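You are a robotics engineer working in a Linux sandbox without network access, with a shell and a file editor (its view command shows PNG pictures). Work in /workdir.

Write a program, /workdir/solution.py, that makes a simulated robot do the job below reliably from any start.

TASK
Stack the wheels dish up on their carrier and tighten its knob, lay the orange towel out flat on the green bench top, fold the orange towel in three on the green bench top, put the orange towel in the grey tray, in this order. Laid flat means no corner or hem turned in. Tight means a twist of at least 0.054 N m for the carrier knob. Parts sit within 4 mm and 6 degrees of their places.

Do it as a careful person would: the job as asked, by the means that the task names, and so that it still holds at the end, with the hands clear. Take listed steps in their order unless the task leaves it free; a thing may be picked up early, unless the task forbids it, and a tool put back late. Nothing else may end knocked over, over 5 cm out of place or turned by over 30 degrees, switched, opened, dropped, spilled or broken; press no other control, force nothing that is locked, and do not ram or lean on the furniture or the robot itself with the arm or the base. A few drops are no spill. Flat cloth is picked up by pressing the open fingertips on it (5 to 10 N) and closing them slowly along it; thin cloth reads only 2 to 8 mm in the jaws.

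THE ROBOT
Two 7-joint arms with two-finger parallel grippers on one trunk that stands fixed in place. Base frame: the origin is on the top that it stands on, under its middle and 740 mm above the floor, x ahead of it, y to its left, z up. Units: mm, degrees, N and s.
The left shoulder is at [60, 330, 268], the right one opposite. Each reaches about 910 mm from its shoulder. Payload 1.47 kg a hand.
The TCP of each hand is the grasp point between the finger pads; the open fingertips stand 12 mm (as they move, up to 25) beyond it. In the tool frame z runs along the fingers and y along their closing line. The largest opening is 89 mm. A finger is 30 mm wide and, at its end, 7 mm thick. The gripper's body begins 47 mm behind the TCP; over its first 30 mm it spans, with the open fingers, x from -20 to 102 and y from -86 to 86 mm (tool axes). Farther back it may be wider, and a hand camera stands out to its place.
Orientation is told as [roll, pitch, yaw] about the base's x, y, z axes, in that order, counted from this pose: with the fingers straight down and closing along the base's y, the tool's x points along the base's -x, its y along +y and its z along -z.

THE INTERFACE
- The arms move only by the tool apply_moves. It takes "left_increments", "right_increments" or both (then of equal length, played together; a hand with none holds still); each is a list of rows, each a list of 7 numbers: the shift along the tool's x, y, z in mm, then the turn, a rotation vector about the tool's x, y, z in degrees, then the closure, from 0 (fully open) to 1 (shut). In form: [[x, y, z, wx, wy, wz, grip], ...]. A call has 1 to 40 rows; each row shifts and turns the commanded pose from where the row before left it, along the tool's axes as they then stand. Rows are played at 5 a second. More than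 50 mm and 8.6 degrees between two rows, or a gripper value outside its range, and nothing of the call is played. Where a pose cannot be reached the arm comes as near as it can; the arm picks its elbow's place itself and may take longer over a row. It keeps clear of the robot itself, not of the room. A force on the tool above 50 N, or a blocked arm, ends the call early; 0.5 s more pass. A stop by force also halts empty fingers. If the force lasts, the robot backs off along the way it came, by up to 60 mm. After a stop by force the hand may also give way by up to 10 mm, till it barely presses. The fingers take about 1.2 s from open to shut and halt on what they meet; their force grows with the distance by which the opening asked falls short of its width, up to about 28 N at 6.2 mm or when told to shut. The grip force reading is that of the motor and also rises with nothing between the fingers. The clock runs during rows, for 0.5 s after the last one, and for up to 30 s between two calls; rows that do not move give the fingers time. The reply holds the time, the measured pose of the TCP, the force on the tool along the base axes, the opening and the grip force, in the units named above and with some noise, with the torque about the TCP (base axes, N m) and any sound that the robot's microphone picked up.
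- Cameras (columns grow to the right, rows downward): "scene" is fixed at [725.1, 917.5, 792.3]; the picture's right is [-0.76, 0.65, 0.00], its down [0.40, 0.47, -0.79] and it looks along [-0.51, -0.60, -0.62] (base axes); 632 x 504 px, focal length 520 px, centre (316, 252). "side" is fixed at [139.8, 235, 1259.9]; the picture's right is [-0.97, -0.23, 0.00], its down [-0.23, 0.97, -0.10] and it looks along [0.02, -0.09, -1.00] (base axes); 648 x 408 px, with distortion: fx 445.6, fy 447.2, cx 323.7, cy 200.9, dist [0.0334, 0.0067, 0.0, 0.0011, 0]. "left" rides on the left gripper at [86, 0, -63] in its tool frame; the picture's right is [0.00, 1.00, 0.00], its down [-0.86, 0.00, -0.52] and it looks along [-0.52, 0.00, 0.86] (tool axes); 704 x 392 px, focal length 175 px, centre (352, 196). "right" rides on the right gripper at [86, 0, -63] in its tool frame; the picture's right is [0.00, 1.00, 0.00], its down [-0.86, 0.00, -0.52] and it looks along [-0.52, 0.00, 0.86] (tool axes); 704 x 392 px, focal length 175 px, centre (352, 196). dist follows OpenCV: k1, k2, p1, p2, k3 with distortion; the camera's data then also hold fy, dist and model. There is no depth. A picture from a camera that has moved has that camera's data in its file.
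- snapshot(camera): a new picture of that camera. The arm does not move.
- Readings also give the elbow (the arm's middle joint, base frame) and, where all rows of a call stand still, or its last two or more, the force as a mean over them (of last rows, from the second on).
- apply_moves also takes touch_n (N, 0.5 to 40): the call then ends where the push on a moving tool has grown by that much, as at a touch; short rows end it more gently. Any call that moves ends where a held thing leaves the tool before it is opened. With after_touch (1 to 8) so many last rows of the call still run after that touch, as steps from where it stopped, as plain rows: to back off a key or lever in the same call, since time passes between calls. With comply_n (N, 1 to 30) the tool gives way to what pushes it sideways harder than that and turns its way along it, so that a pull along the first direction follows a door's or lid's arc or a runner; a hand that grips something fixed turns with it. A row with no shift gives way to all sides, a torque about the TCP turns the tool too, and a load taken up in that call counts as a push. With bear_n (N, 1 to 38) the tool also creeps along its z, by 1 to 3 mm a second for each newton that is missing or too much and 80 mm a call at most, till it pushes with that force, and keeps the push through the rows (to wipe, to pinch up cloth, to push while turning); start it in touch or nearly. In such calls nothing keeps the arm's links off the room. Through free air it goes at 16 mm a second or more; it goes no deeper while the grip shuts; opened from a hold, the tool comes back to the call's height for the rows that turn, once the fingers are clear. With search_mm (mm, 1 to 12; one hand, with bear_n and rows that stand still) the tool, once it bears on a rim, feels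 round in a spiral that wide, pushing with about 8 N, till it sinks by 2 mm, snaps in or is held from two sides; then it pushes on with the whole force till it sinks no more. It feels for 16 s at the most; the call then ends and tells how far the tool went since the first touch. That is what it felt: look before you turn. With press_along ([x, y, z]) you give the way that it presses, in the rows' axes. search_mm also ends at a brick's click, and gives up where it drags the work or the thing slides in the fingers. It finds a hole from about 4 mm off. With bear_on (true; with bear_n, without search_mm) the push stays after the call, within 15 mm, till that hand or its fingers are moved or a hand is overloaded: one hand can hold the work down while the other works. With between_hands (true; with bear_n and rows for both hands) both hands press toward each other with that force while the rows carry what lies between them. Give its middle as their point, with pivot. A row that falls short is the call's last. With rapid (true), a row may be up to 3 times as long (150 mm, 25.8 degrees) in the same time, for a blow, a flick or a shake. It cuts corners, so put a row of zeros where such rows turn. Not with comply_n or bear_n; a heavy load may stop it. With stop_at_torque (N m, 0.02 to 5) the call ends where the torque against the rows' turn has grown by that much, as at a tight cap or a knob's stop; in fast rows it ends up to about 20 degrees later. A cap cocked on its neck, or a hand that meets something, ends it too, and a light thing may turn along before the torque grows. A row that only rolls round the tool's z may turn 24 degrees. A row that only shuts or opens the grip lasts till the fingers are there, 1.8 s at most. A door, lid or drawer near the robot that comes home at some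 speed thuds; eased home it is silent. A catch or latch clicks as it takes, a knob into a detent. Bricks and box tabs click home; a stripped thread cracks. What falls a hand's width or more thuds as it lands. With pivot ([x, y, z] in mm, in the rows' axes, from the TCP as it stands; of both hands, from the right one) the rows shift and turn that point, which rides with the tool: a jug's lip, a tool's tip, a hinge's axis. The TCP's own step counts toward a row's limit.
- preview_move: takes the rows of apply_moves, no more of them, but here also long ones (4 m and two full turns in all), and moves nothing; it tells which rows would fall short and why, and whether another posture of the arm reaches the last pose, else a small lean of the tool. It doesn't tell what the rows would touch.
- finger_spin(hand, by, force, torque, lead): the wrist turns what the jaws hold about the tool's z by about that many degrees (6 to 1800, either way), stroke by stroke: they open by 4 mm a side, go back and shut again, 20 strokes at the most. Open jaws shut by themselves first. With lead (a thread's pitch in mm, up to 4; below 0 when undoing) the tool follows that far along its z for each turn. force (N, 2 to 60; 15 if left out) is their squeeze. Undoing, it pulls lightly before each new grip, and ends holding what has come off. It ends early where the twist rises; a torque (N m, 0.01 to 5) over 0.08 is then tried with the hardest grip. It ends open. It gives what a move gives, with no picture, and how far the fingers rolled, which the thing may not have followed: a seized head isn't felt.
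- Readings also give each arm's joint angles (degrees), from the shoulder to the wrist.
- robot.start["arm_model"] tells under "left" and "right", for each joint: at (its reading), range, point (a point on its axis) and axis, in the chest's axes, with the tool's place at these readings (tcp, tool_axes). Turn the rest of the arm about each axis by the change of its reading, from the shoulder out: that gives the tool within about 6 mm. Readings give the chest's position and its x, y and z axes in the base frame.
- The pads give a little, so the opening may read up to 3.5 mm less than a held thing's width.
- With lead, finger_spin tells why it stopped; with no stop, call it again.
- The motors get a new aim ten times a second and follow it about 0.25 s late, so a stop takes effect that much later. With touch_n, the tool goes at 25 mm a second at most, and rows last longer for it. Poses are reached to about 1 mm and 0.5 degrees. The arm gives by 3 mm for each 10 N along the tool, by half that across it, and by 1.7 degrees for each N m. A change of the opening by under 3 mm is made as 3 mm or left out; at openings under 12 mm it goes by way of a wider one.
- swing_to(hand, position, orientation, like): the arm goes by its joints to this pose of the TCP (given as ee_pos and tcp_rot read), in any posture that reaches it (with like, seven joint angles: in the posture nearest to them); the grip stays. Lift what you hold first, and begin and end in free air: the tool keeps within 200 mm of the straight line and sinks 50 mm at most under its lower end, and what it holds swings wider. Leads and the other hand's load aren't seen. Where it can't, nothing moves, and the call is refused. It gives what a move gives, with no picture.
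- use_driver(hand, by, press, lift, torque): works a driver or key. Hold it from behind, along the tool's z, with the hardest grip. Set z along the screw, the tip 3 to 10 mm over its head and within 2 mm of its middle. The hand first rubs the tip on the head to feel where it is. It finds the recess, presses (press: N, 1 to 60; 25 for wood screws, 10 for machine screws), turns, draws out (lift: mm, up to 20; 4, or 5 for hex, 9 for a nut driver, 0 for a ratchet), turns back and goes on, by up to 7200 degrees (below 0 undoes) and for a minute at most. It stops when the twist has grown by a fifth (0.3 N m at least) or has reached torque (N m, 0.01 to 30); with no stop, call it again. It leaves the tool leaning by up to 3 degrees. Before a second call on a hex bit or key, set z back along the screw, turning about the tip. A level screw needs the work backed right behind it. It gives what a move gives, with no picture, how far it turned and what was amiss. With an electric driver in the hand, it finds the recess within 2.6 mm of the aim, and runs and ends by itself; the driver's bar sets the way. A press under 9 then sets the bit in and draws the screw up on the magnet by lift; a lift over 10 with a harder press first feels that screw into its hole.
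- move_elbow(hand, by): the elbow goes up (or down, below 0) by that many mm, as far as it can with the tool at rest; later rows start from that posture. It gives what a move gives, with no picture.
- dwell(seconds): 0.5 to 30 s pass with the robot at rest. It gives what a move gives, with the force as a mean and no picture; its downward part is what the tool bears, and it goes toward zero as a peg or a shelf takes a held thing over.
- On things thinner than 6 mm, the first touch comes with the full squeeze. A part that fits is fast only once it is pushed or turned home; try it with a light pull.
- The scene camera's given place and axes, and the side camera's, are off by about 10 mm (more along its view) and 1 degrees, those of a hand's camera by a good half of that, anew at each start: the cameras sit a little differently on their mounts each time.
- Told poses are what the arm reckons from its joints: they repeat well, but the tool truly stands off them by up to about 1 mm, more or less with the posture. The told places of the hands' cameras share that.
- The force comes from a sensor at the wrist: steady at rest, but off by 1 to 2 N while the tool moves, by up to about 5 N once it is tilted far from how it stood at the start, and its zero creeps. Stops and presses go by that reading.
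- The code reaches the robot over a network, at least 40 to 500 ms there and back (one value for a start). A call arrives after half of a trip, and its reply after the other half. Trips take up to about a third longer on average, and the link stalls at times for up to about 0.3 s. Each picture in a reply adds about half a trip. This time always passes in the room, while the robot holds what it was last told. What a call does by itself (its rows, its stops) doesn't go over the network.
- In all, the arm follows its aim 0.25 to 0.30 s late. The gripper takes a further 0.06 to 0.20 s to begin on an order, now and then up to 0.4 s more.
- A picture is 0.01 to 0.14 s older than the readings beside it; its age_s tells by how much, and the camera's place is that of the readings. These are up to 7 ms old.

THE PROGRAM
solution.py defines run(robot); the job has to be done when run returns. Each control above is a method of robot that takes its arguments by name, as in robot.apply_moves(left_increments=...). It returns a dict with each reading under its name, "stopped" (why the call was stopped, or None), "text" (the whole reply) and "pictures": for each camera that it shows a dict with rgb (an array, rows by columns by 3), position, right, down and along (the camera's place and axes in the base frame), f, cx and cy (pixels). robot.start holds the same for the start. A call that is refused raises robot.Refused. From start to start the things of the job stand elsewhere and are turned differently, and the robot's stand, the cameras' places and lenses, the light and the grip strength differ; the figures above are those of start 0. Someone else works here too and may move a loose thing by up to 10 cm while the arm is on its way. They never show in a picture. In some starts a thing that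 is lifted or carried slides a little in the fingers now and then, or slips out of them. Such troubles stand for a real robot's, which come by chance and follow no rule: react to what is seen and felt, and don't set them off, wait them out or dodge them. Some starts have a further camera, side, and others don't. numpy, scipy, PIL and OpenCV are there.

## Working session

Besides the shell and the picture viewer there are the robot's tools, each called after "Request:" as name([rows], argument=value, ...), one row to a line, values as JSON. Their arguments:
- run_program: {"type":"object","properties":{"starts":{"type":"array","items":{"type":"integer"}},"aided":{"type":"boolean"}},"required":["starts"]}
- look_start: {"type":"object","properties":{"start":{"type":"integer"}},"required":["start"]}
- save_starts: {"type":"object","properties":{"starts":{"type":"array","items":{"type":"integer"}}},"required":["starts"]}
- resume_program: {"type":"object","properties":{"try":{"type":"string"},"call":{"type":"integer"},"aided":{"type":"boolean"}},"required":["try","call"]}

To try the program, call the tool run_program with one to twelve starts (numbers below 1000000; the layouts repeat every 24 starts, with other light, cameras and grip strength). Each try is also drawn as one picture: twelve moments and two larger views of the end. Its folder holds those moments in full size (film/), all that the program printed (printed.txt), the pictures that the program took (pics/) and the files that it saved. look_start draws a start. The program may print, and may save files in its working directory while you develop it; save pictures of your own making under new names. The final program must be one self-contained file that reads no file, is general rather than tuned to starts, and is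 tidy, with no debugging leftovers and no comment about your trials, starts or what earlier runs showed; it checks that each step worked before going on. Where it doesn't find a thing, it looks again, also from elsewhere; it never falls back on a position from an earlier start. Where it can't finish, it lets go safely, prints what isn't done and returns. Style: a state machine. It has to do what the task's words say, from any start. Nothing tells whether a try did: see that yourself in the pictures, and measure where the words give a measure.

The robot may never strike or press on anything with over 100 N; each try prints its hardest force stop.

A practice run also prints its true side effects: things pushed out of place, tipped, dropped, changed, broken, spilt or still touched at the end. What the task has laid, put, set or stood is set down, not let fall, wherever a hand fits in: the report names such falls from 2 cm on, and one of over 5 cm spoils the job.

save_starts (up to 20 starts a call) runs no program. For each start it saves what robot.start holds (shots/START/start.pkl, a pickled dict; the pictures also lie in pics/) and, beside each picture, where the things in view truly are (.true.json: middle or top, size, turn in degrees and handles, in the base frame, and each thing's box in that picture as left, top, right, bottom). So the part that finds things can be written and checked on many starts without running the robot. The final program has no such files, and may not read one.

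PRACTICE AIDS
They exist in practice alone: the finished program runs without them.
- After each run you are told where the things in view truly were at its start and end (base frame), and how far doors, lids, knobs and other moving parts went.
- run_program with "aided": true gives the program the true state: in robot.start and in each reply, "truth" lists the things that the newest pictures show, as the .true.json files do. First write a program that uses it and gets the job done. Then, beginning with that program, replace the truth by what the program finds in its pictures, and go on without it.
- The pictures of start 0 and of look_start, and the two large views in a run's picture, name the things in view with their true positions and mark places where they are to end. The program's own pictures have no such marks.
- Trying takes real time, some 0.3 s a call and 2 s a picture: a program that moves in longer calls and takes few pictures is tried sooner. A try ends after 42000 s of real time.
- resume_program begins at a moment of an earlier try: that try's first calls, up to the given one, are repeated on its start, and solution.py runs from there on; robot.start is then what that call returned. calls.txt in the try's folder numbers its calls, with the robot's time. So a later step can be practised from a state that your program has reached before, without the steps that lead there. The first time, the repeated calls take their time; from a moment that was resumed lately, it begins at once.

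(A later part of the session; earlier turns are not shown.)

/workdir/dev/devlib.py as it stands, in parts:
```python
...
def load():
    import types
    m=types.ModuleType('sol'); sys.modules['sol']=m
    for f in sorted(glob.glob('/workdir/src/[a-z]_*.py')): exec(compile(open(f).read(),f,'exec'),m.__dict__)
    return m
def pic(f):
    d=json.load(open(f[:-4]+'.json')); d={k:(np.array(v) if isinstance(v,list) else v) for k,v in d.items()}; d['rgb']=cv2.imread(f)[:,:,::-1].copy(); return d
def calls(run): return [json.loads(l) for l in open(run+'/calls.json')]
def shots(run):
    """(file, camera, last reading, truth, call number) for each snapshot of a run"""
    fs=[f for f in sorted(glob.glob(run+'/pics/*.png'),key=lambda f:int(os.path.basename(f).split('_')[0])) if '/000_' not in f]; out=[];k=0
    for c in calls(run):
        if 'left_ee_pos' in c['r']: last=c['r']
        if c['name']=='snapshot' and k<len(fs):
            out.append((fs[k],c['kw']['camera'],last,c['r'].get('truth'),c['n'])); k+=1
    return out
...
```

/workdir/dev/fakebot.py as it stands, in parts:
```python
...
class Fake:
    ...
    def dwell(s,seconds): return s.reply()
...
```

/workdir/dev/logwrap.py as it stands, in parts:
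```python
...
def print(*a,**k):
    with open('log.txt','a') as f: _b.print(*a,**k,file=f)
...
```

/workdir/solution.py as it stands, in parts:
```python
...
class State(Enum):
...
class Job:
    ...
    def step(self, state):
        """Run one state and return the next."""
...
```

```bash
cd /workdir; cat src/f_towel.py; cat dev/build.sh dev/ed.py dev/xb.sh dev/resume.py dev/x10.py
```

```text
# --------------------------------------------------------------------------------- the towel

HEM_INSET = 12.0  # of a pinch, from the edge of the cloth
CREASE_AT = 115.0  # a third of the towel's length, less what the bends take up
STRIP_HANG = 240.0  # of the folded towel, held by one end
SCOOPS = ((20.0, 56.0), (-20.0, 66.0), (-25.0, 52.0), (30.0, 70.0), (10.0, 62.0))  # twist and opening, tried in turn
MOST_DRAGS = 4

# The two corners of a short hem, and by how many mm it misses lying flat (below 0 where it does).
Hem = namedtuple("Hem", "left right flaw")


def corner_hold(corner, line):
    """A hold just inside the corner, across whichever of its sides runs more nearly along the line."""
    turn = min((wrap(bearing(arm) - line, 180.0) for arm in corner.arms), key=abs)
    return Hold(corner.point + corner.inward * (17.0 if corner.merit > 0.6 else 23.0), line + turn)


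def pair_merit(outline, one, two):
    """How much two corners look like the ends of one short hem."""
    line, apart = two.point - one.point, length(two.point - one.point)
    aimed = [max(arm @ unit(way * line) for arm in corner.arms) for corner, way in ((one, 1), (two, -1))]
    steps = (one.index - two.index) % len(outline.points)
    run = Outline.STEP * min(steps, len(outline.points) - steps)
    whole = math.exp(-((apart - TOWEL_WIDTH) / 14.0) ** 2 - ((run - apart) / 25.0) ** 2)
    return (one.merit + two.merit + 0.4 * sum(aimed) + whole
            - max(run - 290.0, 0.0) / 70.0 - max(170.0 - run, 0.0) / 50.0 - max(apart - 275.0, 0.0) / 100.0)


def ends_of(oblong):
    """The middles of the two short sides, by their bearings."""
    return {end: oblong.centre + compass(end) * oblong.length / 2 for end in (oblong.angle, oblong.angle + 180.0)}


def lift_stations(station, middle, hang):
    """Stations that draw a lying cloth up over its middle without dragging it."""
    return [np.array([*(station[:2] + part * (middle - station[:2])), z, station[3], 0.94 * station[4]])
            for part, z in ((0.0, station[2] + 35.0), (0.3, 0.55 * hang), (1.0, hang + 10.0))]


def fold_shifts(way, travel):
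    """Shifts that carry a crease `travel` along the way, high enough to lift the trailing layer off the rest."""
    return [np.array([*(compass(way) * run), z]) for run, z in (
        (5.0, 25.0), (50.0, 60.0), (110.0, 92.0), (travel - 74.0, 80.0), (travel - 39.0, 57.0), (travel - 12.0, 27.0), (travel, 8.0))]


class TowelWork:
    """The states that lay the towel out, fold it and put it in the tray."""

    def __init__(self, cell):
        self.cell, self.arms = cell, cell.arms
        self.outline = self.shape = self.clasp = None
        self.lay_side = self.drag_way = 0.0
        self.lifts = self.drags = self.scoops = 0
        self.spreads = []  # how much of the towel lay open at each lift by two corners
        self.tail = np.zeros(2)  # the direction of the hem that was laid down first
        self.was_flat = self.is_pleated = self.is_stowed = False

    # Sensing.

    def see_towel(self):
        cell = self.cell
        if cell.towel is None:
            raise Setback("the towel is not in view")
        long_way = self.shape.angle if self.shape else 0.0
        size = (TOWEL_WIDTH, TOWEL_LENGTH / 3) if self.is_pleated else (TOWEL_LENGTH, TOWEL_WIDTH)
        for z in (245.0, 300.0):
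            view = cell.look_down_on(oblong_corners(Oblong(cell.towel, long_way, *size), -30.0), z)
            self.outline = Outline(view, cell.towel, cell.floor(cell.towel) + (6.0 if self.is_pleated else 2.0))
            moved = length(self.outline.box.centre - cell.towel)
            cell.towel, long_way = self.outline.box[:2]
            if self.outline.is_whole and moved < 90.0:
                break
        self.shape = self.outline.box
        cell.notice_moves(view)
        print("DEV outline", np.round([*cell.towel, *self.outline.box[1:], self.outline.area / 910.0]), self.outline.is_whole)

    def see_hem(self, way):
        """The short hem on that side, from right above it, where a raised edge does not look longer."""
        box = self.shape
        strip = Oblong(box.centre + compass(way) * box.length / 2, way, 0.0, box.width)
        outline = Outline(self.cell.look_down_on(oblong_corners(strip, -30.0), 170.0, ahead=75.0), box.centre)
        left, right = outline.tip(way + 45.0), outline.tip(way - 45.0)
        flaws = (TOWEL_WIDTH - 14.0 - length(left - right), outline.hollow(left, right) - 7.0,
                 outline.bluntness(way + 45.0) - 8.5, outline.bluntness(way - 45.0) - 8.5,
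                 -3.0 - self.cell.clearance(resampled([left, right], 20)).min())
        print("DEV hem", round(way), np.round(flaws))
        return Hem(left, right, max(flaws))

    def spread(self):
        """The share of the towel's area that its outline covers."""
        return self.outline.area / (TOWEL_LENGTH * TOWEL_WIDTH)

    def is_spread(self):
        """Whether the towel is nearly all open, and nearly all on the free bench."""
        return (self.spread() > 0.85 and abs(self.shape.width - TOWEL_WIDTH) < 24.0
                and self.cell.clearance(self.outline.points).min() > -25.0)

    def is_flat(self):
        """Whether all four sides are full and all four corners square. If not, the worse hem is to trail."""
        ahead, behind = self.see_hem(self.drag_way), self.see_hem(self.drag_way + 180.0)
        side_flaw = TOWEL_LENGTH - 14.0 - min(length(ahead.left - behind.right), length(ahead.right - behind.left))
        print("DEV flat", np.round([length(ahead.left - behind.right), length(ahead.right - behind.left)]), round(max(ahead.flaw, behind.flaw, side_flaw), 1))
        if ahead.flaw > max(behind.flaw, 0.0):
            self.drag_way += 180.0
        return max(ahead.flaw, behind.flaw, side_flaw) < 3.0 * (self.drags > 1) + max(self.lifts - 12, 0)

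    def is_folded(self, slack):
        """Whether the outline is that of the towel folded in three."""
        box = self.outline.box
        print("DEV shape", np.round(box[2:]), round(self.outline.area / (box.length * box.width), 3))
        return (max(abs(box.length - TOWEL_WIDTH), abs(box.width - TOWEL_LENGTH / 3)) < slack
                and self.outline.area > (box.length - slack / 2) * (box.width - slack / 2))

    def hangs_by_one_hand(self):
        return bool(self.clasp) and len(self.clasp.holds) == 2 and sum(map(self.arms.holds, HANDS)) == 1

    # Planning.

    def is_stuck(self):
        """Whether lifting by two corners has stopped opening the towel any further."""
        patience = 2 if self.spread() < 0.7 else 6
        return len(self.spreads) > patience and max(self.spreads[-patience:]) < max(self.spreads[:-patience]) + 0.03

    def choose_corners(self):
        """A clasp of two corners that share a hem, best not the one held last, else of the best single corner."""
        cell, corners = self.cell, self.outline.corners()
        pairs = sorted(((pair_merit(self.outline, one, two) + 0.2 * self.tail @ unit(one.point + two.point - 2 * cell.towel), one, two)
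                        for one, two in product(corners, corners)
                        if length(one.point - two.point) > 140.0 and abs(bearing(one.point - two.point) - 90.0) < 89.0),
                       key=lambda pair: -pair[0])
        options = [(merit, {"left": corner_hold(one, bearing(one.point - two.point)),
                            "right": corner_hold(two, bearing(one.point - two.point))})
                   for merit, one, two in pairs[:5] if not self.is_stuck()]
        options += [(0.5 * corner.merit, {hand: corner_hold(corner, bearing(corner.inward) + 90.0)})
                    for corner in corners for hand in HANDS]
        options += [(-0.5, {hand: Hold(cell.towel, 90.0)}) for hand in HANDS]
        clasps = [(merit, plan_clasp(cell, holds)) for merit, holds in options]
        print("DEV corners", [(round(merit, 1), round(clasp.score)) for merit, clasp in clasps[:5]])
        return max(clasps, key=lambda pair: pair[0] + 0.012 * pair[1].score + 0.03 * min(pair[1].score + 35.0, 0.0))[1]

    def inside_hem(self, point, inward, inset):
        """The point on the line through the given one that lies `inset` inside the outline."""
        line = point + np.outer(np.arange(-20.0, 45.0), compass(inward))
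        return next((place for place in line if self.outline.depth(place) >= 0.0), point) + inset * compass(inward)

    def hem_clasps(self, box, inward, inset, margins, onward=()):
        """Two-handed clasps of the hem from which `inward` leads over the cloth, each margin in from its ends."""
        middle = box.centre - compass(inward) * box.length / 2
        for hem in (hem for hem in (wrap(inward + 90.0), wrap(inward - 90.0)) if abs(wrap(hem - 90.0)) < 110.0):
            for margin in margins:
                ends = {hand: middle + SIDE[hand] * compass(hem) * (box.width / 2 - margin) for hand in HANDS}
                clasp = plan_clasp(self.cell, {hand: Hold(self.inside_hem(ends[hand], inward, inset), hem) for hand in HANDS}, onward)
                clasp.score -= 0.3 * (margin - margins[0])
                yield clasp

    def free_run(self, box, way, most):
        """How far, up to `most`, the towel can move this way and stay clear of things."""
        hem, runs = resampled(oblong_corners(box._replace(angle=way))[:2], 20), np.arange(5.0, most + 1.0, 5.0)
        least = min(14.0, self.cell.clearance(hem).min() - 3.0)
        clear = self.cell.clearance(hem + runs[:, None, None] * compass(way)).min(1) > least
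        return runs[np.logical_and.accumulate(clear)].max(initial=0.0)

    def lay_options(self, site):
        """(merit, way, stations) for laying the hanging towel on the site, best with room to drag it back."""
        hem, span = self.clasp.station[3:]
        ends = [hem + wrap(site.angle + 90.0 - hem)] if span else [
            hem + wrap(site.angle + 90.0 - hem, 180.0) + turn for turn in (-180.0, 0.0, 180.0)]
        for end in ends:
            for merit, way in ((0.0, end + self.lay_side), (-40.0, end - self.lay_side)):
                for beyond in {0.0, self.free_run(site, way, 45.0 - self.free_run(site, way + 180.0, 25.0))}:
                    lay = lay_stations(site.centre + beyond * compass(way), way, end, span, site.length)
                    stations = [*approach(self.clasp, self.clasp.station, lay[0], site.length), *lay]
                    yield merit + 0.2 * beyond + self.clasp.plan(stations)[0], way, stations

    def drag_option(self, way):
        """(run, clasp) for drawing the towel along this way by the hem on that side."""
        clasp = max(self.hem_clasps(self.shape, way + 180.0, 30.0, (30.0, 50.0)), key=lambda clasp: clasp.score)
        return clasp.slide_range(way, self.free_run(self.shape, way, 45.0)) * (clasp.score > -70.0), clasp

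    def scoop_options(self, edges):
        """Every way to scoop at these edges, each given under its bearing from the strip."""
        return [Scoop(self.cell, hand, edges[end], end, side, *SCOOPS[self.scoops % len(SCOOPS)])
                for hand, end, side in product(HANDS, edges, (-1.0, 1.0))]

    def stow_option(self, scoop, start, way):
        """(merit, stations to the tray, stations into it) for laying the hanging strip down along this way.

        Its tail is drawn over the tray's rim, which keeps it from tucking under.
        """
        cell, ahead = self.cell, azimuth(scoop.hand, self.cell.tray.centre) - scoop.to_hem[scoop.hand]
        lay = lay_stations(cell.tray.centre + 7.0 * compass(way), way, ahead + wrap(way - ahead), 0.0, TOWEL_WIDTH, scoop.gathered, 56.0)
        lay[:, 2] += np.where(lay[:, 2] > 20.0, TRAY_HEIGHT, TRAY_FLOOR)
        lay = np.insert(lay, -1, raised(lay[-1], 9.0), axis=0)
        there = [*approach(scoop, start, lay[0], STRIP_HANG), raised(lay[0], 20.0)]
        cramped = 0.1 * max(-cell.bench.margin(lay[0]), 0.0) + 0.5 * max(110.0 - length(lay[0, :2] - cell.carrier), 0.0)
        return scoop.plan([start, *there, *lay])[0] - cramped - 0.02 * abs(lay[0, 3] - start[3]), there, lay

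    def stow_way(self, scoop):
        """(merit, way) of the better direction in which to lay the strip into the tray."""
        start, angle = lift_stations(scoop.station, self.shape.centre, STRIP_HANG)[-1], self.cell.tray.angle
        return max((self.stow_option(scoop, start, way)[0], way) for way in (angle, angle + 180.0))

    # States.

    def check_towel(self):
        self.see_towel()
        self.is_pleated = self.is_pleated and self.is_folded(36.0 if self.scoops else 28.0)
        if self.is_pleated:
            return State.SCOOP_TOWEL
        self.drag_way += wrap(self.shape.angle - self.drag_way, 180.0)
        self.was_flat = self.is_spread() and self.is_flat()
        if self.was_flat and self.drags:
            return State.FOLD_TOWEL
        return State.SMOOTH_TOWEL if self.is_spread() and self.drags < MOST_DRAGS else State.LIFT_TOWEL

    def lift_towel(self):
        """Lift the towel by its corners and let it hang out."""
        self.spreads.append(self.spread())
        clasp = self.clasp = self.choose_corners()
        self.lifts += 1
        self.spreads *= len(clasp.holds) == 2
        self.lay_side = math.copysign(90.0, wrap(bearing(clasp.station[:2] - self.cell.towel) - clasp.station[3]))
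        if not clasp.take(self.outline):
            return State.CHECK_TOWEL
        clasp.carry(lift_stations(clasp.station, self.cell.towel, TOWEL_LENGTH))
        if len(clasp.holds) == 2:
            clasp.stretch()
        if not clasp.is_holding():
            raise Setback("the towel slipped out")
        return State.LAY_TOWEL

    def lay_towel(self):
        """Lay the hanging towel down on a free place, with the same side up as it was taken."""
        if not self.clasp.is_holding():
            self.clasp = self.clasp.remaining()
            self.cell.go(self.clasp.poses)
        by_long_side = self.clasp.station[4] > TOWEL_WIDTH
        site = choose_site(self.cell, *((TOWEL_WIDTH, TOWEL_LENGTH) if by_long_side else (TOWEL_LENGTH, TOWEL_WIDTH)))
        _, way, stations = max(self.lay_options(site), key=lambda option: option[0])
        print("DEV site", np.round([*site.centre, site.angle, self.clasp.station[4]]))
        print("DEV side", "same" if abs(way - stations[-1][3] - self.lay_side) < 1 else "flip", round(way))
        self.clasp.carry(stations)
        self.clasp.let_go()
        self.cell.towel, self.shape, self.tail = site.centre, site, compass(way + 180.0)
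        self.drag_way, self.drags = way + 180.0, 0
        return State.CHECK_TOWEL

    def smooth_towel(self):
        """Draw the towel along the bench by one hem, under the fingertips, so that the rest pulls straight."""
        way = self.drag_way
        run, clasp = self.drag_option(way)
        if run < 25.0 and not self.was_flat and self.drag_option(way + 180.0)[0] > run:
            way += 180.0
            run, clasp = self.drag_option(way)
        print("DEV drag", round(way), run, round(clasp.score))
        if run < 15.0:
            return State.FOLD_TOWEL if self.was_flat else State.LIFT_TOWEL
        if clasp.press(self.outline, 16.0, 4.5):
            clasp.slide(run * compass(way))
        self.drags += 1
        return State.CHECK_TOWEL

    def fold_towel(self):
        """Pinch up a crease a third of the way along and carry it to the far hem, which pleats the towel in three."""
        shape, options, self.scoops = self.shape, [], 0
        for way in (shape.angle, shape.angle + 180.0):
            strip = Oblong(shape.centre + compass(way) * TOWEL_LENGTH / 3, way + 90.0, TOWEL_WIDTH, TOWEL_LENGTH / 3)
            in_reach = max(scoop.score for scoop in self.scoop_options(ends_of(strip)))
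            shifts = fold_shifts(way, shape.length - CREASE_AT - 12.0)
            for clasp in self.hem_clasps(shape, way, CREASE_AT, (25.0, 45.0, 60.0), shifts[2::2]):
                clasp.wrists, stations = Clasp.UNTWISTED, [shifted(clasp.station, by) for by in shifts]
                options.append((clasp.score + clasp.plan(stations)[0] + 0.5 * in_reach, clasp, stations, strip))
        _, clasp, stations, strip = max(options, key=lambda option: option[0])
        print("DEV fold", round(strip.angle - 90), round(clasp.score), round(clasp.station[4]))
        if clasp.take(self.outline):
            clasp.carry(stations, step=16.0)
            clasp.let_go()
            self.cell.towel, self.shape, self.is_pleated = strip.centre, strip, True
        return State.CHECK_TOWEL

    def scoop_towel(self):
        """Take the folded towel by one end and let it hang."""
        cell, shape = self.cell, self.shape
        if not self.scoops:
            cell.look_at_tray()
        edges = {end: self.inside_hem(edge, end + 180.0, 0.0) for end, edge in ends_of(shape).items()}
        scoop = self.clasp = max(self.scoop_options(edges), key=lambda scoop: scoop.score + self.stow_way(scoop)[0])
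        print("DEV stow", scoop.hand, round(scoop.station[3]), round(scoop.score), np.round(self.stow_way(scoop)))
        self.scoops += 1
        if not scoop.take(self.outline):
            return State.CHECK_TOWEL
        high = lift_stations(scoop.station, shape.centre, STRIP_HANG)[1:]
        scoop.station = shifted(scoop.station, (*(-SCOOP_TRIAL[0] * compass(scoop.station[3])), SCOOP_TRIAL[1]))
        scoop.carry(high, step=24.0)
        if not scoop.is_holding():
            raise Setback("a layer of the towel slipped out")
        return State.STOW_TOWEL

    def stow_towel(self):
        """Bring the hanging strip to the tray, see that the tray is still there, and lay the strip into it."""
        cell, scoop = self.cell, self.clasp
        way = self.stow_way(scoop)[1]
        scoop.carry(self.stow_option(scoop, scoop.station, way)[1])
        cell.notice_moves(cell.look(scoop.hand))
        way += wrap(cell.tray.angle - way, 180.0)
        scoop.carry(self.stow_option(scoop, scoop.station, way)[2], step=20.0)
        scoop.let_go(lean=scoop.poses[scoop.hand][4:])
        cell.towel = cell.tray.centre
        return State.CHECK_TRAY

    def check_tray(self):
        cell = self.cell
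        self.outline = Outline(cell.look_at_tray(), cell.towel, TRAY_FLOOR + 6.0)
        self.is_stowed = self.is_folded(36.0) and tray_outline(cell.tray).gap(self.outline.points).max() < 1.0
        print("DEV outline", np.round([*self.outline.box.centre, *self.outline.box[1:], self.outline.area / 910.0]), self.is_stowed)
        return State.DONE if self.is_stowed else State.CHECK_TOWEL
#!/bin/bash
# build.sh dev|final
cd /workdir
if [ "$1" = final ]; then cat src/[a-z]_*.py | grep -v '"DEV\|# DEV' > solution.py; else cat src/[a-z]_*.py dev/logwrap.py $2 > solution.py; fi
python3 -m py_compile solution.py && wc -l solution.py
def sub(path,*pairs):
    p='/workdir/src/'+path; s=open(p).read()
    for a,b in zip(pairs[::2],pairs[1::2]):
        if isinstance(a,tuple):
            i=s.index(a[0]); j=s.index(a[1],i+1) if a[1] else len(s); s=s[:i]+b+s[j:]
        else:
            assert s.count(a)==1,(s.count(a),a); s=s.replace(a,b)
    open(p,'w').write(s)
#!/bin/bash
# xb.sh xfile : dev build for resume_program
cd /workdir; (echo -n "_M="; sed s/false/False/g dev/mounts.json; echo; cat dev/resume.py $1) > tmp/x.py; dev/build.sh dev tmp/x.py
def _job(robot,s):
    """a Job in the towel stage, set up from a resumed moment"""
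    robot.start={**robot.dwell(seconds=0.5),'arm_model':_M['model']}
    job=Job(robot); cell=job.cell
    cell.hand_eye.mount={h:np.array(m) for h,m in _M[str(s)].items()}; cell.stacked=4; job.carrier.knob_is_tight=True
    b=cell.bench=Bench.__new__(Bench); lo,hi=_M['bench'][str(s)]
    b.corners=np.array([(lo[0],lo[1]),(hi[0],lo[1]),(hi[0],hi[1]),(lo[0],hi[1])],float); b.inward=turned(unit(np.roll(b.corners,-1,0)-b.corners),90.); b.low,b.high=np.array(lo),np.array(hi)
    cell.carrier=np.array(_M['carrier'][str(s)]); t=_M['tray'][str(s)]; cell.tray=Fit(np.array(t[:2]),t[2],0.,1.)
    return job
def _T(robot,label='',cam='scene'):
    t=[t for t in robot.snapshot(camera=cam).get('truth') or [] if t['name']=='orange towel']
    if not t: print('X',label,'not in view'); return None
    t=t[0]; print('X',label,'#%d'%robot.n,t['lies_open'],'z',t['top_z'],t.get('size'),np.round(t['own_corners']).astype(int).tolist()); return t
def _run(robot):
    job=_job(robot,3); cell,tw=job.cell,job.towel
    t=_T(robot,'flat'); cell.towel=np.array(t['centre'][:2]); tw.shape=Oblong(cell.towel,72.,355.,254.); tw.drags=1; tw.lifts=20
    state=State.CHECK_TOWEL
    for k in range(12):
        print('DEV',state.name,robot.n); new=job.step(state); _T(robot,state.name); 
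        if new in (State.DONE,State.LIFT_TOWEL,State.FREE_HANDS) or state is State.CHECK_TRAY: break
        state=new
```

```bash
cd /workdir; ls runs | tail -20; cat dev/knob.py; python3 dev/knob.py 017 016 2>&1 | tail -30; cat dev/logwrap.py; cat dev/show.py
```

```text
016_start113
016_start114
016_start7
016_start9
016_start96
016_start97
016_start98
016_start99
017_start100
017_start101
017_start102
017_start107
017_start108
017_start110
017_start113
017_start115
017_start7
017_start97
017_start98
017_start99
"""knob.py RUNS: every knob start: touch height, true offset, first stroke"""
import sys; sys.path.insert(0,'/workdir/dev')
from devlib import *
for R in sys.argv[1:]:
  for f in sorted(glob.glob(f'/workdir/runs/{R}_start*/calls.json')):
    run=os.path.dirname(f); C=calls(run); by={c['n']:c for c in C}
    for l in open(run+'/log.txt'):
        w=l.split()
        if w[:2]!=['DEV','START_KNOB']: continue
        n=int(w[2]); snap=[c for c in C if c['n']<n and c['name']=='snapshot'][-1]; h=snap['kw']['camera']; before=by[snap['n']-1]['r']
        T={t['name']:t for t in snap['r'].get('truth',[]) if 'centre' in t}
        t=[c for c in C if c['n']>n and c['kw'].get('touch_n')][0]; s=by[t['n']+1]['r']; t_=t['r']
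        off=''
        if 'carrier knob' in T and 'wheel carrier' in T:
            k=np.array(T['carrier knob']['centre']); rel=k-before[h+'_ee_pos']; off='true off %s knobz %.1f tilt %s'%((np.array(t_[h+'_ee_pos'])[:2]+rel[:2]-T['wheel carrier']['centre'][:2]).round(1),rel[2],T['carrier knob'].get('tilt'))
        est=np.array(l.replace('[',' ').replace(']',' ').split()[5:7],float)
        thud='thud' in by[t['n']+2]['r']['text']
        print(os.path.basename(run),n,h[0],'touch z',t_[h+'_ee_pos'][2],(t_['stopped'] or '')[11:16],'tcp-est',(np.array(t_[h+'_ee_pos'])[:2]-est).round(1),'| stroke z',s[h+'_ee_pos'][2],'F',s[h+'_contact_force'],off,'THUD'*thud)
017_start100 102 l touch z 156.4 row 6 tcp-est [ 0.8 -0.2] | stroke z 156.1 F [-2.2, 1.0, 3.7] true off [0.2 0.7] knobz -20.3 tilt 0 THUD
017_start101 128 l touch z 151.4 row 9 tcp-est [-0.4 -0.4] | stroke z 150.8 F [-1.0, 0.1, -0.3] true off [-0.6 -0.5] knobz -20.3 tilt 0 
017_start102 143 l touch z 152.1 row 8 tcp-est [0.2 0.2] | stroke z 151.3 F [-0.1, 0.5, 0.8] true off [0.6 0.8] knobz -20.0 tilt 0 
017_start107 151 r touch z 155.9 row 7 tcp-est [0.8 0.3] | stroke z 155.0 F [-0.3, -1.8, 2.2] true off [ 0.5 -0.2] knobz -20.1 tilt 0 THUD
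017_start107 180 r touch z 156.6 row 5 tcp-est [0.8 0.5] | stroke z 156.7 F [-0.8, -0.9, 2.7] true off [-1.9 -3.7] knobz -20.5 tilt 180 
017_start108 106 l touch z 151.5 row 8 tcp-est [0.  0.5] | stroke z 151.5 F [-1.1, -2.1, 0.1] true off [0.  1.8] knobz -20.0 tilt 0 
017_start110 103 l touch z 152.1 row 9 tcp-est [-0.6 -0.2] | stroke z 151.3 F [0.0, -0.4, 0.2] true off [0.6 1. ] knobz -20.2 tilt 0 
017_start113 168 r touch z 151.1 row 9 tcp-est [-0.1  0.2] | stroke z 150.1 F [0.4, 0.0, 0.2] true off [-0.6  0.9] knobz -19.4 tilt 0 
017_start115 144 r touch z 156.5 row 6 tcp-est [0.1 0.8] | stroke z 155.6 F [-1.5, -2.2, 2.9] true off [1.5 1.1] knobz -20.6 tilt 0 THUD
017_start115 188 r touch z 156.2 row 6 tcp-est [ 0.2 -0.7] | stroke z 156.0 F [-2.1, -0.9, 3.7] true off [ 5.7 -0.8] knobz -14.6 tilt 90 THUD
017_start115 225 r touch z 155.3 row 6 tcp-est [-0.6  0.2] | stroke z 155.2 F [-0.5, 0.4, 2.9] true off [-1.6  3.2] knobz -19.4 tilt 180 
017_start7 153 l touch z 151.1 row 9 tcp-est [-0.8  0.5] | stroke z 150.1 F [0.5, -0.9, 0.0] true off [-1.  0.] knobz -19.5 tilt 1 
017_start97 114 l touch z 153.3 row 8 tcp-est [-0.4  0.4] | stroke z 151.9 F [-1.2, 1.8, -1.2] true off [ 0.2 -0.4] knobz -20.2 tilt 0 
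017_start98 155 r touch z 153.6 row 8 tcp-est [-0.4  0.3] | stroke z 151.8 F [0.8, -0.2, 1.0] true off [ 0.  -0.2] knobz -18.7 tilt 0 
017_start99 116 r touch z 151.8 row 8 tcp-est [ 0.1 -0.8] | stroke z 151.2 F [1.0, -2.1, 0.6] true off [-0.3 -0.3] knobz -20.6 tilt 0 
016_start100 157 l touch z 151.5 row 9 tcp-est [-0.3 -0.7] | stroke z 150.8 F [0.4, 0.3, -0.4] true off [ 0.9 -0.7] knobz -19.9 tilt 0 
016_start102 150 l touch z 151.7 row 8 tcp-est [-0.3  0.2] | stroke z 150.8 F [-0.1, 0.0, 0.8] true off [-1.   1.1] knobz -19.6 tilt 0 
016_start110 103 l touch z 153.6 row 8 tcp-est [0.1 1. ] | stroke z 152.0 F [-2.1, 1.0, -2.2] true off [0.  1.1] knobz -20.6 tilt 0 
016_start111 112 r touch z 151.4 row 8 tcp-est [0.6 0.8] | stroke z 150.5 F [0.4, -2.3, 1.2] true off [0.6 0.3] knobz -19.5 tilt 0 
016_start113 117 r touch z 151.0 row 9 tcp-est [ 0.6 -0.1] | stroke z 149.9 F [0.2, 0.7, 1.0] true off [1.  0.4] knobz -19.5 tilt 0 
016_start114 221 r touch z 151.7 row 8 tcp-est [-0.4  0.3] | stroke z 151.1 F [2.7, -0.5, 0.9] true off [-0.5  0.1] knobz -20.4 tilt 0 
016_start7 126 l touch z 152.1 row 9 tcp-est [-0.3 -0.6] | stroke z 151.6 F [0.6, -1.3, 1.3] true off [ 0.6 -0.6] knobz -21.1 tilt 0 
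016_start9 144 l touch z 153.4 row 6 tcp-est [-0.1 -0.4] | stroke z 153.6 F [-0.4, 1.3, 4.7] true off [-1.3 -5.1] knobz -17.9 tilt 180 
016_start96 129 l touch z 152.0 row 8 tcp-est [-0.8  0.4] | stroke z 151.9 F [0.2, 1.3, -3.3] true off [-0.2 -0.1] knobz -20.1 tilt 0 
016_start97 116 l touch z 151.3 row 9 tcp-est [-0.7 -0.2] | stroke z 150.4 F [-1.1, 0.2, 0.4] true off [ 0.3 -0.7] knobz -19.7 tilt 0 
016_start98 108 r touch z 155.4 row 7 tcp-est [-0.   0.4] | stroke z 154.6 F [0.0, -0.6, 0.7] true off [-0.1  0.5] knobz -20.1 tilt 0 
016_start99 132 r touch z 151.9 row 8 tcp-est [0.6 0. ] | stroke z 151.2 F [-0.2, -0.2, 0.7] true off [-0.1  1. ] knobz -20.4 tilt 0 

import os as _os, json as _json, time as _time, builtins as _b
_t0=_time.time()
def print(*a,**k):
    with open('log.txt','a') as f: _b.print(*a,**k,file=f)
class _Logged:
    def __init__(s,r): s._r=r; s.start=r.start; s.Refused=r.Refused; s.truth=r.start.get('truth'); s.n=0; s._w('start',{},r.start)
    def _w(s,name,kw,r):
        if r.get('truth'): s.truth=r['truth']
        with open('calls.json','a') as f: f.write(_json.dumps(dict(n=s.n,name=name,kw=kw,wall=round(_time.time()-_t0,1),r={k:v for k,v in r.items() if k!='pictures'}),default=lambda o:o.tolist())+'\n')
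    def __getattr__(s,name):
        fn=getattr(s._r,name)
        def call(**kw):
            s.n+=1; r=fn(**kw); s._w(name,kw,r); return r
        return call
_run=run
def run(robot):
    try: _run(_Logged(robot))
    except Exception:
        import traceback; print(traceback.format_exc()); raise
import sys; sys.path.insert(0,'/workdir/dev')
from devlib import *
run=glob.glob('/workdir/runs/'+sys.argv[1])[0]; a,b=int(sys.argv[2]),int(sys.argv[3]); hs=sys.argv[4] if len(sys.argv)>4 else 'lr'; J='j' in hs
I=lambda v:'['+' '.join('%.0f'%x for x in v)+']'
F=lambda v:'['+' '.join('%.1f'%x for x in v)+']'
for c in calls(run):
    if not a<=c['n']<=b: continue
    r=c['r']; kw={k:(len(v) if 'incr' in k else v) for k,v in c['kw'].items()}; kw=' '.join(f"{k.replace('_increments','')}={v}" for k,v in kw.items())
    if c['name']=='snapshot':
        print(c['n'],'snap',kw,[ (t['name'][-7:],I(t['centre']),t.get('tilt'),t.get('yaw')) for t in r.get('truth',[]) if 'centre' in t and 'tray' not in t['name'] and 'towel' not in t['name']] if 't' in hs else '',
              [([I(p) for p in t['own_corners']],t['lies_open'],t['top_z']) for t in r.get('truth',[]) if 'towel' in t['name']] if 'c' in hs else ''); continue
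    o=f"{c['n']} t={r['clock']:.0f} {c['name'][:6]} {kw}"
    for h in('left','right'):
        if h[0] in hs and (h in kw or c['name']!='apply_moves'): o+=f" |{h[0]} {F(r[h+'_ee_pos'])} {I(r[h+'_tcp_rot'])} w{r[h+'_gripper_width']}"+(f" J{I(r[h+'_joint angles'])} E{I(r[h+'_elbow'])}" if J else f" F{F(r[h+'_contact_force'])} Tz{r[h+'_wrist_torque'][2]} g{r[h+'_finger_force']:.0f}")
    print(o,(r['stopped'] or '')[:70], '; '.join(l[:200] for l in r['text'].split('\n') if not l.startswith(('left_','right_','chest','clock','stopped','hardest','stops so')) and 'joints allow' not in l))
```

```bash
cd /workdir; python3 dev/show.py 017_start100 99 108 l; python3 dev/show.py 017_start102 141 150 l;  python3 dev/show.py 016_start98 106 114 r; python3 dev/show.py 017_start107 149 156 r; cat dev/devlib.py; python3 - <<'E'
import json
m=json.load(open('/workdir/dev/mounts.json')); print(m.keys()); print(m['carrier'])
E
grep -h "DEV mounts" runs/017*/log.txt
```

```text
99 t=155 apply_ left=16 rapid=True |l [252.8 -52.9 180.3] [0 0 139] w30.0 F[0.2 -0.6 -0.2] Tz-0.01 g22  
100 snap camera=left  
101 t=156 apply_ left=2 |l [253.3 -53.3 162.3] [-0 0 139] w30.0 F[0.4 -0.3 -0.1] Tz0.0 g22  
102 t=157 apply_ left=1 |l [252.6 -52.2 160.8] [0 0 139] w30.0 F[0.5 0.0 0.2] Tz0.01 g22  
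103 t=159 apply_ left=6 rapid=True |l [253.4 -51.9 160.7] [0 0 -89] w30.0 F[0.6 -0.1 -0.1] Tz0.0 g22  
104 t=161 apply_ left=9 touch_n=3.0 |l [253.0 -52.2 156.4] [0 0 -89] w30.0 F[0.5 -0.2 0.1] Tz0.0 g22 stopped in row 6 (left hand): the force on the tool changed by as much 
105 t=164 apply_ left=14 rapid=True stop_at_torque=0.16 |l [251.9 -52.3 156.1] [-0 0 -34] w30.0 F[-2.2 1.0 3.7] Tz0.0 g22  
106 t=166 apply_ left=1 |l [252.1 -52.2 156.1] [-0 0 -34] w43.9 F[0.7 -0.7 0.3] Tz-0.01 g0  heard: thud
107 t=169 apply_ left=14 rapid=True |l [252.8 -52.5 155.6] [0 0 -88] w43.9 F[0.6 -0.1 0.2] Tz0.0 g0  
108 t=171 apply_ left=1 |l [253.0 -52.4 155.6] [0 0 -88] w0.0 F[0.6 -0.1 0.1] Tz0.0 g18  
141 t=230 apply_ left=10 rapid=True |l [317.6 -60.4 180.0] [0 0 26] w29.4 F[-0.1 0.0 0.1] Tz0.0 g28  
142 snap camera=left  
143 t=232 apply_ left=2 |l [317.3 -60.4 160.8] [0 0 26] w29.4 F[-0.4 0.3 0.5] Tz-0.01 g28  
144 t=234 apply_ left=11 rapid=True |l [316.8 -60.4 161.1] [0 -0 -82] w29.4 F[-0.5 0.2 0.7] Tz-0.01 g28  
145 t=237 apply_ left=9 touch_n=3.0 |l [317.2 -59.6 152.1] [-0 -0 -82] w29.1 F[-0.9 1.2 1.0] Tz0.01 g28 stopped in row 8 (left hand): the force on the tool changed by as much 
146 t=240 apply_ left=14 rapid=True stop_at_torque=0.16 |l [317.3 -60.8 151.3] [0 -0 -28] w29.1 F[-0.1 0.5 0.8] Tz0.0 g28  
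147 t=241 apply_ left=1 |l [317.1 -60.6 151.1] [0 0 -28] w44.5 F[0.0 0.0 0.5] Tz0.0 g0  
148 t=245 apply_ left=14 rapid=True |l [317.1 -60.6 151.4] [0 -0 -82] w44.5 F[-0.5 -0.1 0.4] Tz-0.01 g0  
149 t=246 apply_ left=1 |l [317.4 -60.0 150.8] [-0 -0 -82] w29.1 F[0.3 0.2 0.6] Tz-0.02 g28  
150 t=249 apply_ left=14 rapid=True stop_at_torque=0.16 |l [316.7 -60.3 150.0] [0 0 -28] w29.1 F[-3.0 1.0 3.6] Tz-0.01 g27  
106 t=177 apply_ right=13 rapid=True |r [388.1 -47.7 180.1] [0 -0 152] w30.0 F[0.3 0.1 0.4] Tz0.01 g28  
107 snap camera=right  
108 t=178 apply_ right=2 |r [388.2 -47.6 161.0] [0 -0 152] w30.0 F[0.5 -0.3 0.3] Tz0.03 g28  
109 t=180 apply_ right=8 rapid=True |r [388.6 -47.4 161.2] [-0 -0 -30] w30.0 F[0.9 0.1 0.0] Tz0.01 g27  
110 t=182 move_e hand=right by=250 |r [388.0 -47.7 161.2] [-0 0 -30] w30.0 F[0.8 0.2 0.3] Tz0.02 g28  right hand out of reach, approached as far as the arm can: row 1
111 t=183 apply_ right=2 rapid=True |r [388.0 -47.7 161.1] [-0 0 14] w30.0 F[0.3 -0.2 0.4] Tz0.02 g27  
112 t=185 apply_ right=9 touch_n=3.0 |r [388.0 -47.2 155.4] [-0 0 14] w30.0 F[-0.3 0.1 0.5] Tz0.01 g28 stopped in row 7 (right hand): the force on the tool changed by as muc 
113 t=189 apply_ right=14 rapid=True stop_at_torque=0.16 |r [388.0 -47.6 154.6] [0 -0 69] w30.0 F[0.0 -0.6 0.7] Tz0.02 g27  
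114 t=190 apply_ right=1 |r [388.0 -47.7 154.4] [0 -0 69] w44.1 F[0.6 -0.6 0.4] Tz0.01 g0  
149 t=227 apply_ right=16 rapid=True |r [256.7 121.4 180.1] [-0 0 -128] w30.0 F[-0.1 0.2 -0.1] Tz-0.01 g21  
150 snap camera=right  
151 t=228 apply_ right=2 |r [256.1 122.2 161.6] [-0 0 -128] w30.0 F[-0.4 0.2 0.0] Tz0.0 g22  
152 t=231 apply_ right=8 rapid=True |r [256.0 122.0 161.3] [0 -0 40] w30.0 F[0.1 0.2 0.0] Tz-0.01 g21  
153 t=233 apply_ right=9 touch_n=3.0 |r [256.2 122.2 155.9] [0 -0 40] w30.0 F[-0.3 -0.1 1.0] Tz-0.01 g21 stopped in row 7 (right hand): the force on the tool changed by as muc 
154 t=236 apply_ right=14 rapid=True stop_at_torque=0.16 |r [255.5 121.4 155.0] [0 0 94] w30.0 F[-0.3 -1.8 2.2] Tz-0.02 g21  
155 t=237 apply_ right=1 |r [255.9 122.5 154.8] [0 0 94] w44.0 F[-0.3 -0.1 -0.1] Tz-0.01 g0  heard: thud
156 t=241 apply_ right=14 rapid=True |r [256.1 122.2 154.4] [-0 0 40] w44.0 F[-0.2 -0.1 0.1] Tz-0.02 g0  
import sys,glob,json,os,pickle,numpy as np,cv2
np.set_printoptions(precision=1,suppress=True,linewidth=200)
def load():
    import types
    m=types.ModuleType('sol'); sys.modules['sol']=m
    for f in sorted(glob.glob('/workdir/src/[a-z]_*.py')): exec(compile(open(f).read(),f,'exec'),m.__dict__)
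    return m
def pic(f):
    d=json.load(open(f[:-4]+'.json')); d={k:(np.array(v) if isinstance(v,list) else v) for k,v in d.items()}; d['rgb']=cv2.imread(f)[:,:,::-1].copy(); return d
def calls(run): return [json.loads(l) for l in open(run+'/calls.json')]
def shots(run):
    """(file, camera, last reading, truth, call number) for each snapshot of a run"""
    fs=[f for f in sorted(glob.glob(run+'/pics/*.png'),key=lambda f:int(os.path.basename(f).split('_')[0])) if '/000_' not in f]; out=[];k=0
    for c in calls(run):
        if 'left_ee_pos' in c['r']: last=c['r']
        if c['name']=='snapshot' and k<len(fs):
            out.append((fs[k],c['kw']['camera'],last,c['r'].get('truth'),c['n'])); k+=1
    return out
def layout(s):
    th={}
    for f in glob.glob(f'/workdir/shots/{s}/pics/*.true.json'):
        for t in json.load(open(f))['things']:
            t.pop('box',None); th[json.dumps(t)]=t
    return list(th.values())
def grid(ims,cols):
    H=max(i.shape[0] for i in ims);W=max(i.shape[1] for i in ims)
    M=np.zeros((-(-len(ims)//cols)*H,cols*W,3),np.uint8)
    for k,i in enumerate(ims): M[k//cols*H:k//cols*H+i.shape[0],k%cols*W:k%cols*W+i.shape[1]]=i
    return M
dict_keys(['3', '14', '17', '0', '2', '18', 'model', 'bench', 'carrier', 'tray'])
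{'3': [137.33222117, 76.11893064], '14': [205.82175791, -79.29379466], '17': [242.42498748, 198.30995228], '0': [353.89154472, 255.90859864], '2': [385.96532343, -47.22565069], '18': [246.77377574, 307.16033041]}
DEV mounts {'left': [1.566, 3.845, -1.574, 0.199, 0.003, -0.024], 'right': [-4.159, -0.033, 3.084, 0.243, 0.099, 0.166]}
DEV mounts {'left': [0.973, 0.261, -4.754, 0.197, -0.574, -0.361], 'right': [0.712, -5.596, 0.507, -0.005, 0.024, -0.003]}
DEV mounts {'left': [-1.572, -4.91, 2.62, -0.093, 0.246, -0.042], 'right': [6.014, -1.691, -7.829, 0.029, 0.386, 0.027]}
DEV mounts {'left': [-1.991, 1.853, -6.182, -0.107, -0.246, 0.273], 'right': [2.073, 0.396, -0.62, -0.113, 0.271, 0.096]}
DEV mounts {'left': [2.273, -2.933, 2.366, -0.246, 0.934, 0.109], 'right': [-2.355, -5.202, -0.996, -0.307, -0.388, -0.057]}
DEV mounts {'left': [-1.15, -1.209, -1.597, -0.211, -0.318, 0.645], 'right': [-3.971, -5.79, -7.99, 0.29, 0.131, 0.197]}
DEV mounts {'left': [1.225, 0.818, 7.105, 0.048, -0.442, -0.371], 'right': [1.863, 0.036, 8.97, 0.023, -0.277, -0.214]}
DEV mounts {'left': [-2.713, -3.554, 4.133, 0.354, -0.246, 0.182], 'right': [1.223, 0.562, 1.08, -0.139, 0.117, -0.36]}
DEV mounts {'left': [-5.655, -0.48, 2.937, -0.469, -0.173, 0.094], 'right': [4.1, -1.767, -21.369, 0.388, -0.352, -0.115]}
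```

```bash
cd /workdir; ls runs/017_start100 | head -20; ls runs/017_start100/pics | head -8; head -c 600 runs/017_start100/calls.txt; echo; cat runs/017_start100/pics/$(ls runs/017_start100/pics | grep json | grep -v true | sed -n 6p) | head -c 700; echo; cat dev/tale.py; df -h /workdir | tail -1; nproc
```

```text
calls.json
calls.txt
film
film.png
log.txt
pics
printed.txt
solution.py
000_left.json
000_left.png
000_right.json
000_right.png
000_scene.json
000_scene.png
000_side.json
000_side.png
1 2.9 s apply_moves
2 6.0 s apply_moves
3 6.1 s snapshot
4 6.3 s snapshot
5 8.7 s apply_moves
6 8.8 s snapshot
7 9.0 s snapshot
8 13.8 s apply_moves
9 13.9 s snapshot
10 16.0 s apply_moves
11 16.1 s snapshot
12 19.1 s apply_moves
13 19.2 s snapshot
14 21.4 s apply_moves
15 21.5 s snapshot
16 26.8 s apply_moves
17 29.9 s apply_moves
18 30.0 s snapshot
19 32.2 s apply_moves
20 32.3 s snapshot
21 34.5 s apply_moves
22 34.6 s snapshot
23 36.7 s apply_moves
24 36.9 s snapshot
25 39.7 s apply_moves
26 39.8 s snapshot
27 42.1 s apply_moves
28 42.2 s snapshot
29 43.4 s apply_moves
30 45.0 s apply_move
{"position": [450.6, -119.9, 382.0], "right": [0.0017, -1.0, -0.0015], "down": [-0.8553, -0.0022, 0.518], "along": [-0.518, 0.0004, -0.8553], "f": 175.4, "cx": 352.0, "cy": 196.0, "age_s": 0.015}
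"""tale.py RUN starts: one compact line per towel cycle"""
import sys,re
for s in sys.argv[2:]:
    out=[];on=False
    for l in open(f'/workdir/runs/{sys.argv[1]}_start{s}/log.txt'):
        w=re.sub(r'[\[\],]',' ',l).split()
        if not w: continue
        if w[0]!='DEV': out.append('{'+l.strip()[:70]+'}'); continue
        k=w[1]
        if k=='CHECK_TOWEL' and not on: on=True; out.append('@%s'%w[3])
        if k=='LIFT_TOWEL': out.append('|#'+w[2])
        elif k=='outline' and on: out.append('%d'%float(w[7]))
        elif k=='widths': out.append(('' if len(w)==4 else 'one')+('miss' if min(map(float,w[2:]))<1.15 else ''))
        elif k=='site': out.append('s%d'%float(w[5]))
        elif k=='side' and w[2]=='flip': out.append('FLIP')
        elif k=='flat': out.append('(%d)'%round(float(w[4])))
        elif k=='drag': out.append('d%d'%float(w[3]))
        elif k=='FOLD_TOWEL': out.append('FOLD#'+w[2])
        elif k=='SCOOP_TOWEL': out.append('SC#'+w[2])
        elif k=='scoop': out.append('w'+w[2])
        elif k=='shape': out.append('%dx%d'%(float(w[2]),float(w[3])))
        elif k=='STOW_TOWEL': out.append('STOW#'+w[2])
        elif k in('tray','carrier') and w[2]=='moved': out.append(k+'-moved')
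    print(s,' '.join(filter(None,out)))
/dev/vda        252G  2.1G   80G   3% /
2
```

```bash
cd /workdir; cp -r src tmp/src017
cat > dev/states.py <<'E'

import pickle as _pk, enum as _enum
def _dump(o,seen):
    if isinstance(o,_enum.Enum): return ('E',type(o).__name__,o.name)
    if isinstance(o,tuple) and type(o).__name__=='Part': return ('G',o.name.upper())
    if isinstance(o,tuple): return ('T',type(o).__name__,[_dump(v,seen) for v in o])
    if isinstance(o,list): return ('L',[_dump(v,seen) for v in o])
    if isinstance(o,dict): return ('D',type(o).__name__,[(_dump(k,seen),_dump(v,seen)) for k,v in o.items()])
    if type(o).__name__ in ('Cell','Arms') and seen: return ('R',type(o).__name__)
    if type(o).__name__ in ('HandEye','Bench','Outline','Clasp','Scoop'): return ('O',type(o).__name__,_fields(o))
    if isinstance(o,np.ndarray): return ('A',o.tolist())
    if isinstance(o,np.generic): return ('V',o.item())
    return ('V',o)
def _fields(o): return {k:_dump(v,True) for k,v in vars(o).items() if k not in('robot','reading','linkage')}
def _save_state(job,state,n,path='states.pkl'):
    with open(path,'ab') as f: _pk.dump(dict(n=n,state=state.name,cell=_fields(job.cell),arms=_fields(job.cell.arms),carrier=_fields(job.carrier),towel=_fields(job.towel)),f)
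def _load(d,job):
    k=d[0]; G=globals()
    if k=='E': return G[d[1]][d[2]]
    if k=='G': return G[d[1]]
    if k=='T': v=[_load(x,job) for x in d[2]]; return tuple(v) if d[1]=='tuple' else G[d[1]](*v)
    if k=='L': return [_load(x,job) for x in d[1]]
    if k=='D': v={_load(a,job):_load(b,job) for a,b in d[2]}; return Counter(v) if d[1]=='Counter' else v
    if k=='R': return job.cell if d[1]=='Cell' else job.cell.arms
    if k=='O': o=G[d[1]].__new__(G[d[1]]); _fill(o,d[2],job); return o
    if k=='A': return np.array(d[1])
    return d[1]
def _fill(o,fields,job):
    for k,v in fields.items(): setattr(o,k,_load(v,job))
def _restore(job,s):
    for o,k in((job.cell,'cell'),(job.cell.arms,'arms'),(job.carrier,'carrier'),(job.towel,'towel')): _fill(o,s[k],job)
    return State[s['state']]
_step=Job.step
def _saving_step(self,state):
    _save_state(self,state,self.robot.n); return _step(self,state)
Job.step=_saving_step
E
cat > dev/replay.py <<'E'
"""replay.py RUNDIR...: rebuild states.pkl from the logged replies"""
import sys; sys.path.insert(0,'/workdir/dev')
from devlib import *
import types
for run in sys.argv[1:]:
    run=os.path.abspath(run); C=calls(run); fs=iter([s[0] for s in shots(run)])
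    src=open(run+'/solution.py').read().split('\nimport os as _os')[0]+open('/workdir/dev/states.py').read()
    m=types.ModuleType('sol'); exec(compile(src,'sol','exec'),m.__dict__); m.print=lambda *a,**k:None
    class R:
        class Refused(Exception): pass
        start=C[0]['r']; n=0
        def __getattr__(s,name):
            def call(**kw):
                s.n+=1; c=by.get(s.n)
                if c is None:
                    if s.n>C[-1]['n']: raise StopIteration
                    raise s.Refused('refused')
                assert c['name']==name,(s.n,c['name'],name)
                r=dict(c['r'])
                if name=='snapshot': r['pictures']={kw['camera']:pic(next(fs))}
                return r
            return call
    by={c['n']:c for c in C}
    os.chdir(run); os.system('rm -f states.pkl'); r=R()
    try: m.Job(r).run()
    except (StopIteration,AssertionError) as e: print('ended',repr(e))
    print(run,r.n,C[-1]['n'])
E
cat > dev/rs.py <<'E'
"""rs.py RUN_startS call [xfile]: dev build that goes on from the state saved at that call"""
import sys,pickle,base64,os,json,zlib
run='/workdir/runs/'+sys.argv[1]; S=[]
with open(run+'/states.pkl','rb') as f:
    while True:
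        try: S.append(pickle.load(f))
        except EOFError: break
if len(sys.argv)<3: print(' '.join('%s#%d'%(s['state'],s['n']) for s in S)); sys.exit()
s=[s for s in S if s['n']==int(sys.argv[2])][0]
first=json.loads(open(run+'/calls.json').readline())['r']; s['model']=first.get('arm_model') or json.load(open('/workdir/dev/mounts.json'))['model']
x="import base64 as _64, zlib as _z\n_S=_pk.loads(_z.decompress(_64.b64decode(%r)))\n"%base64.b64encode(zlib.compress(pickle.dumps(s))).decode()+'''
def _resumed(robot):
    robot.n=_S['n']; robot.start={**robot.dwell(seconds=0.5),'arm_model':_S['model']}
    job=Job(robot); return job,_restore(job,_S)
def _go(job,state,until=(),steps=200,seconds=900):
    t0=job.cell.arms.reading['clock']
    for k in range(steps):
        print('DEV',state.name,job.robot.n,job.cell.arms.reading['clock'],job.cell.stacked,job.cell.carrier); state=job.step(state)
        if state is State.DONE or state.name in until or job.cell.arms.reading['clock']>t0+seconds: break
    print('DEV end',state.name,job.robot.n); return state
def _run(robot):
    _go(*_resumed(robot),**%s)
'''%(os.environ.get('GO','{}'))
if len(sys.argv)>3: x+=open(sys.argv[3]).read()
open('/workdir/tmp/x.py','w').write(x); os.system('/workdir/dev/build.sh dev /workdir/tmp/x.py'); print(s['state'])
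E
sed -i 's#dev/logwrap.py \$2#dev/logwrap.py dev/states.py $2#' dev/build.sh
time python3 dev/replay.py runs/017_start{100,107,115} 2>&1 | tail; python3 dev/rs.py 017_start100
```

```text
/workdir/runs/017_start100 195 195
Traceback (most recent call last):
  File "/workdir/dev/replay.py", line 6, in <module>
    run=os.path.abspath(run); C=calls(run); fs=iter([s[0] for s in shots(run)])
                                ~~~~~^^^^^
  File "/workdir/dev/devlib.py", line 10, in calls
    def calls(run): return [json.loads(l) for l in open(run+'/calls.json')]
                                                   ~~~~^^^^^^^^^^^^^^^^^^^
FileNotFoundError: [Errno 2] No such file or directory: '/workdir/runs/017_start100/runs/017_start107/calls.json'
SURVEY#0 CHECK_CARRIER#24 PICK_PART#26 BRING_OVER_ROD#33 THREAD_WHEEL#36 CHECK_CARRIER#40 PICK_PART#42 BRING_OVER_ROD#50 THREAD_WHEEL#53 CHECK_CARRIER#57 PICK_PART#59 BRING_OVER_ROD#66 THREAD_WHEEL#69 CHECK_CARRIER#73 PICK_PART#75 BRING_OVER_ROD#82 THREAD_WHEEL#85 CHECK_CARRIER#88 PICK_PART#90 BRING_OVER_ROD#98 START_KNOB#102 FREE_HANDS#109 SURVEY#112 CHECK_CARRIER#121 PICK_PART#123 FREE_HANDS#124 SURVEY#127 CHECK_CARRIER#133 PICK_PART#135 FREE_HANDS#136 SURVEY#139 CHECK_CARRIER#145 FREE_HANDS#147 SURVEY#150 CHECK_CARRIER#159 PICK_PART#161 FREE_HANDS#167 SURVEY#170 FREE_HANDS#171 SURVEY#174 FREE_HANDS#174 SURVEY#177 FREE_HANDS#177 SURVEY#180 FREE_HANDS#180 SURVEY#183 FREE_HANDS#183 SURVEY#186 FREE_HANDS#186 SURVEY#189 FREE_HANDS#189 SURVEY#192
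real	0m14.155s
user	0m14.381s
sys	0m0.454s
```

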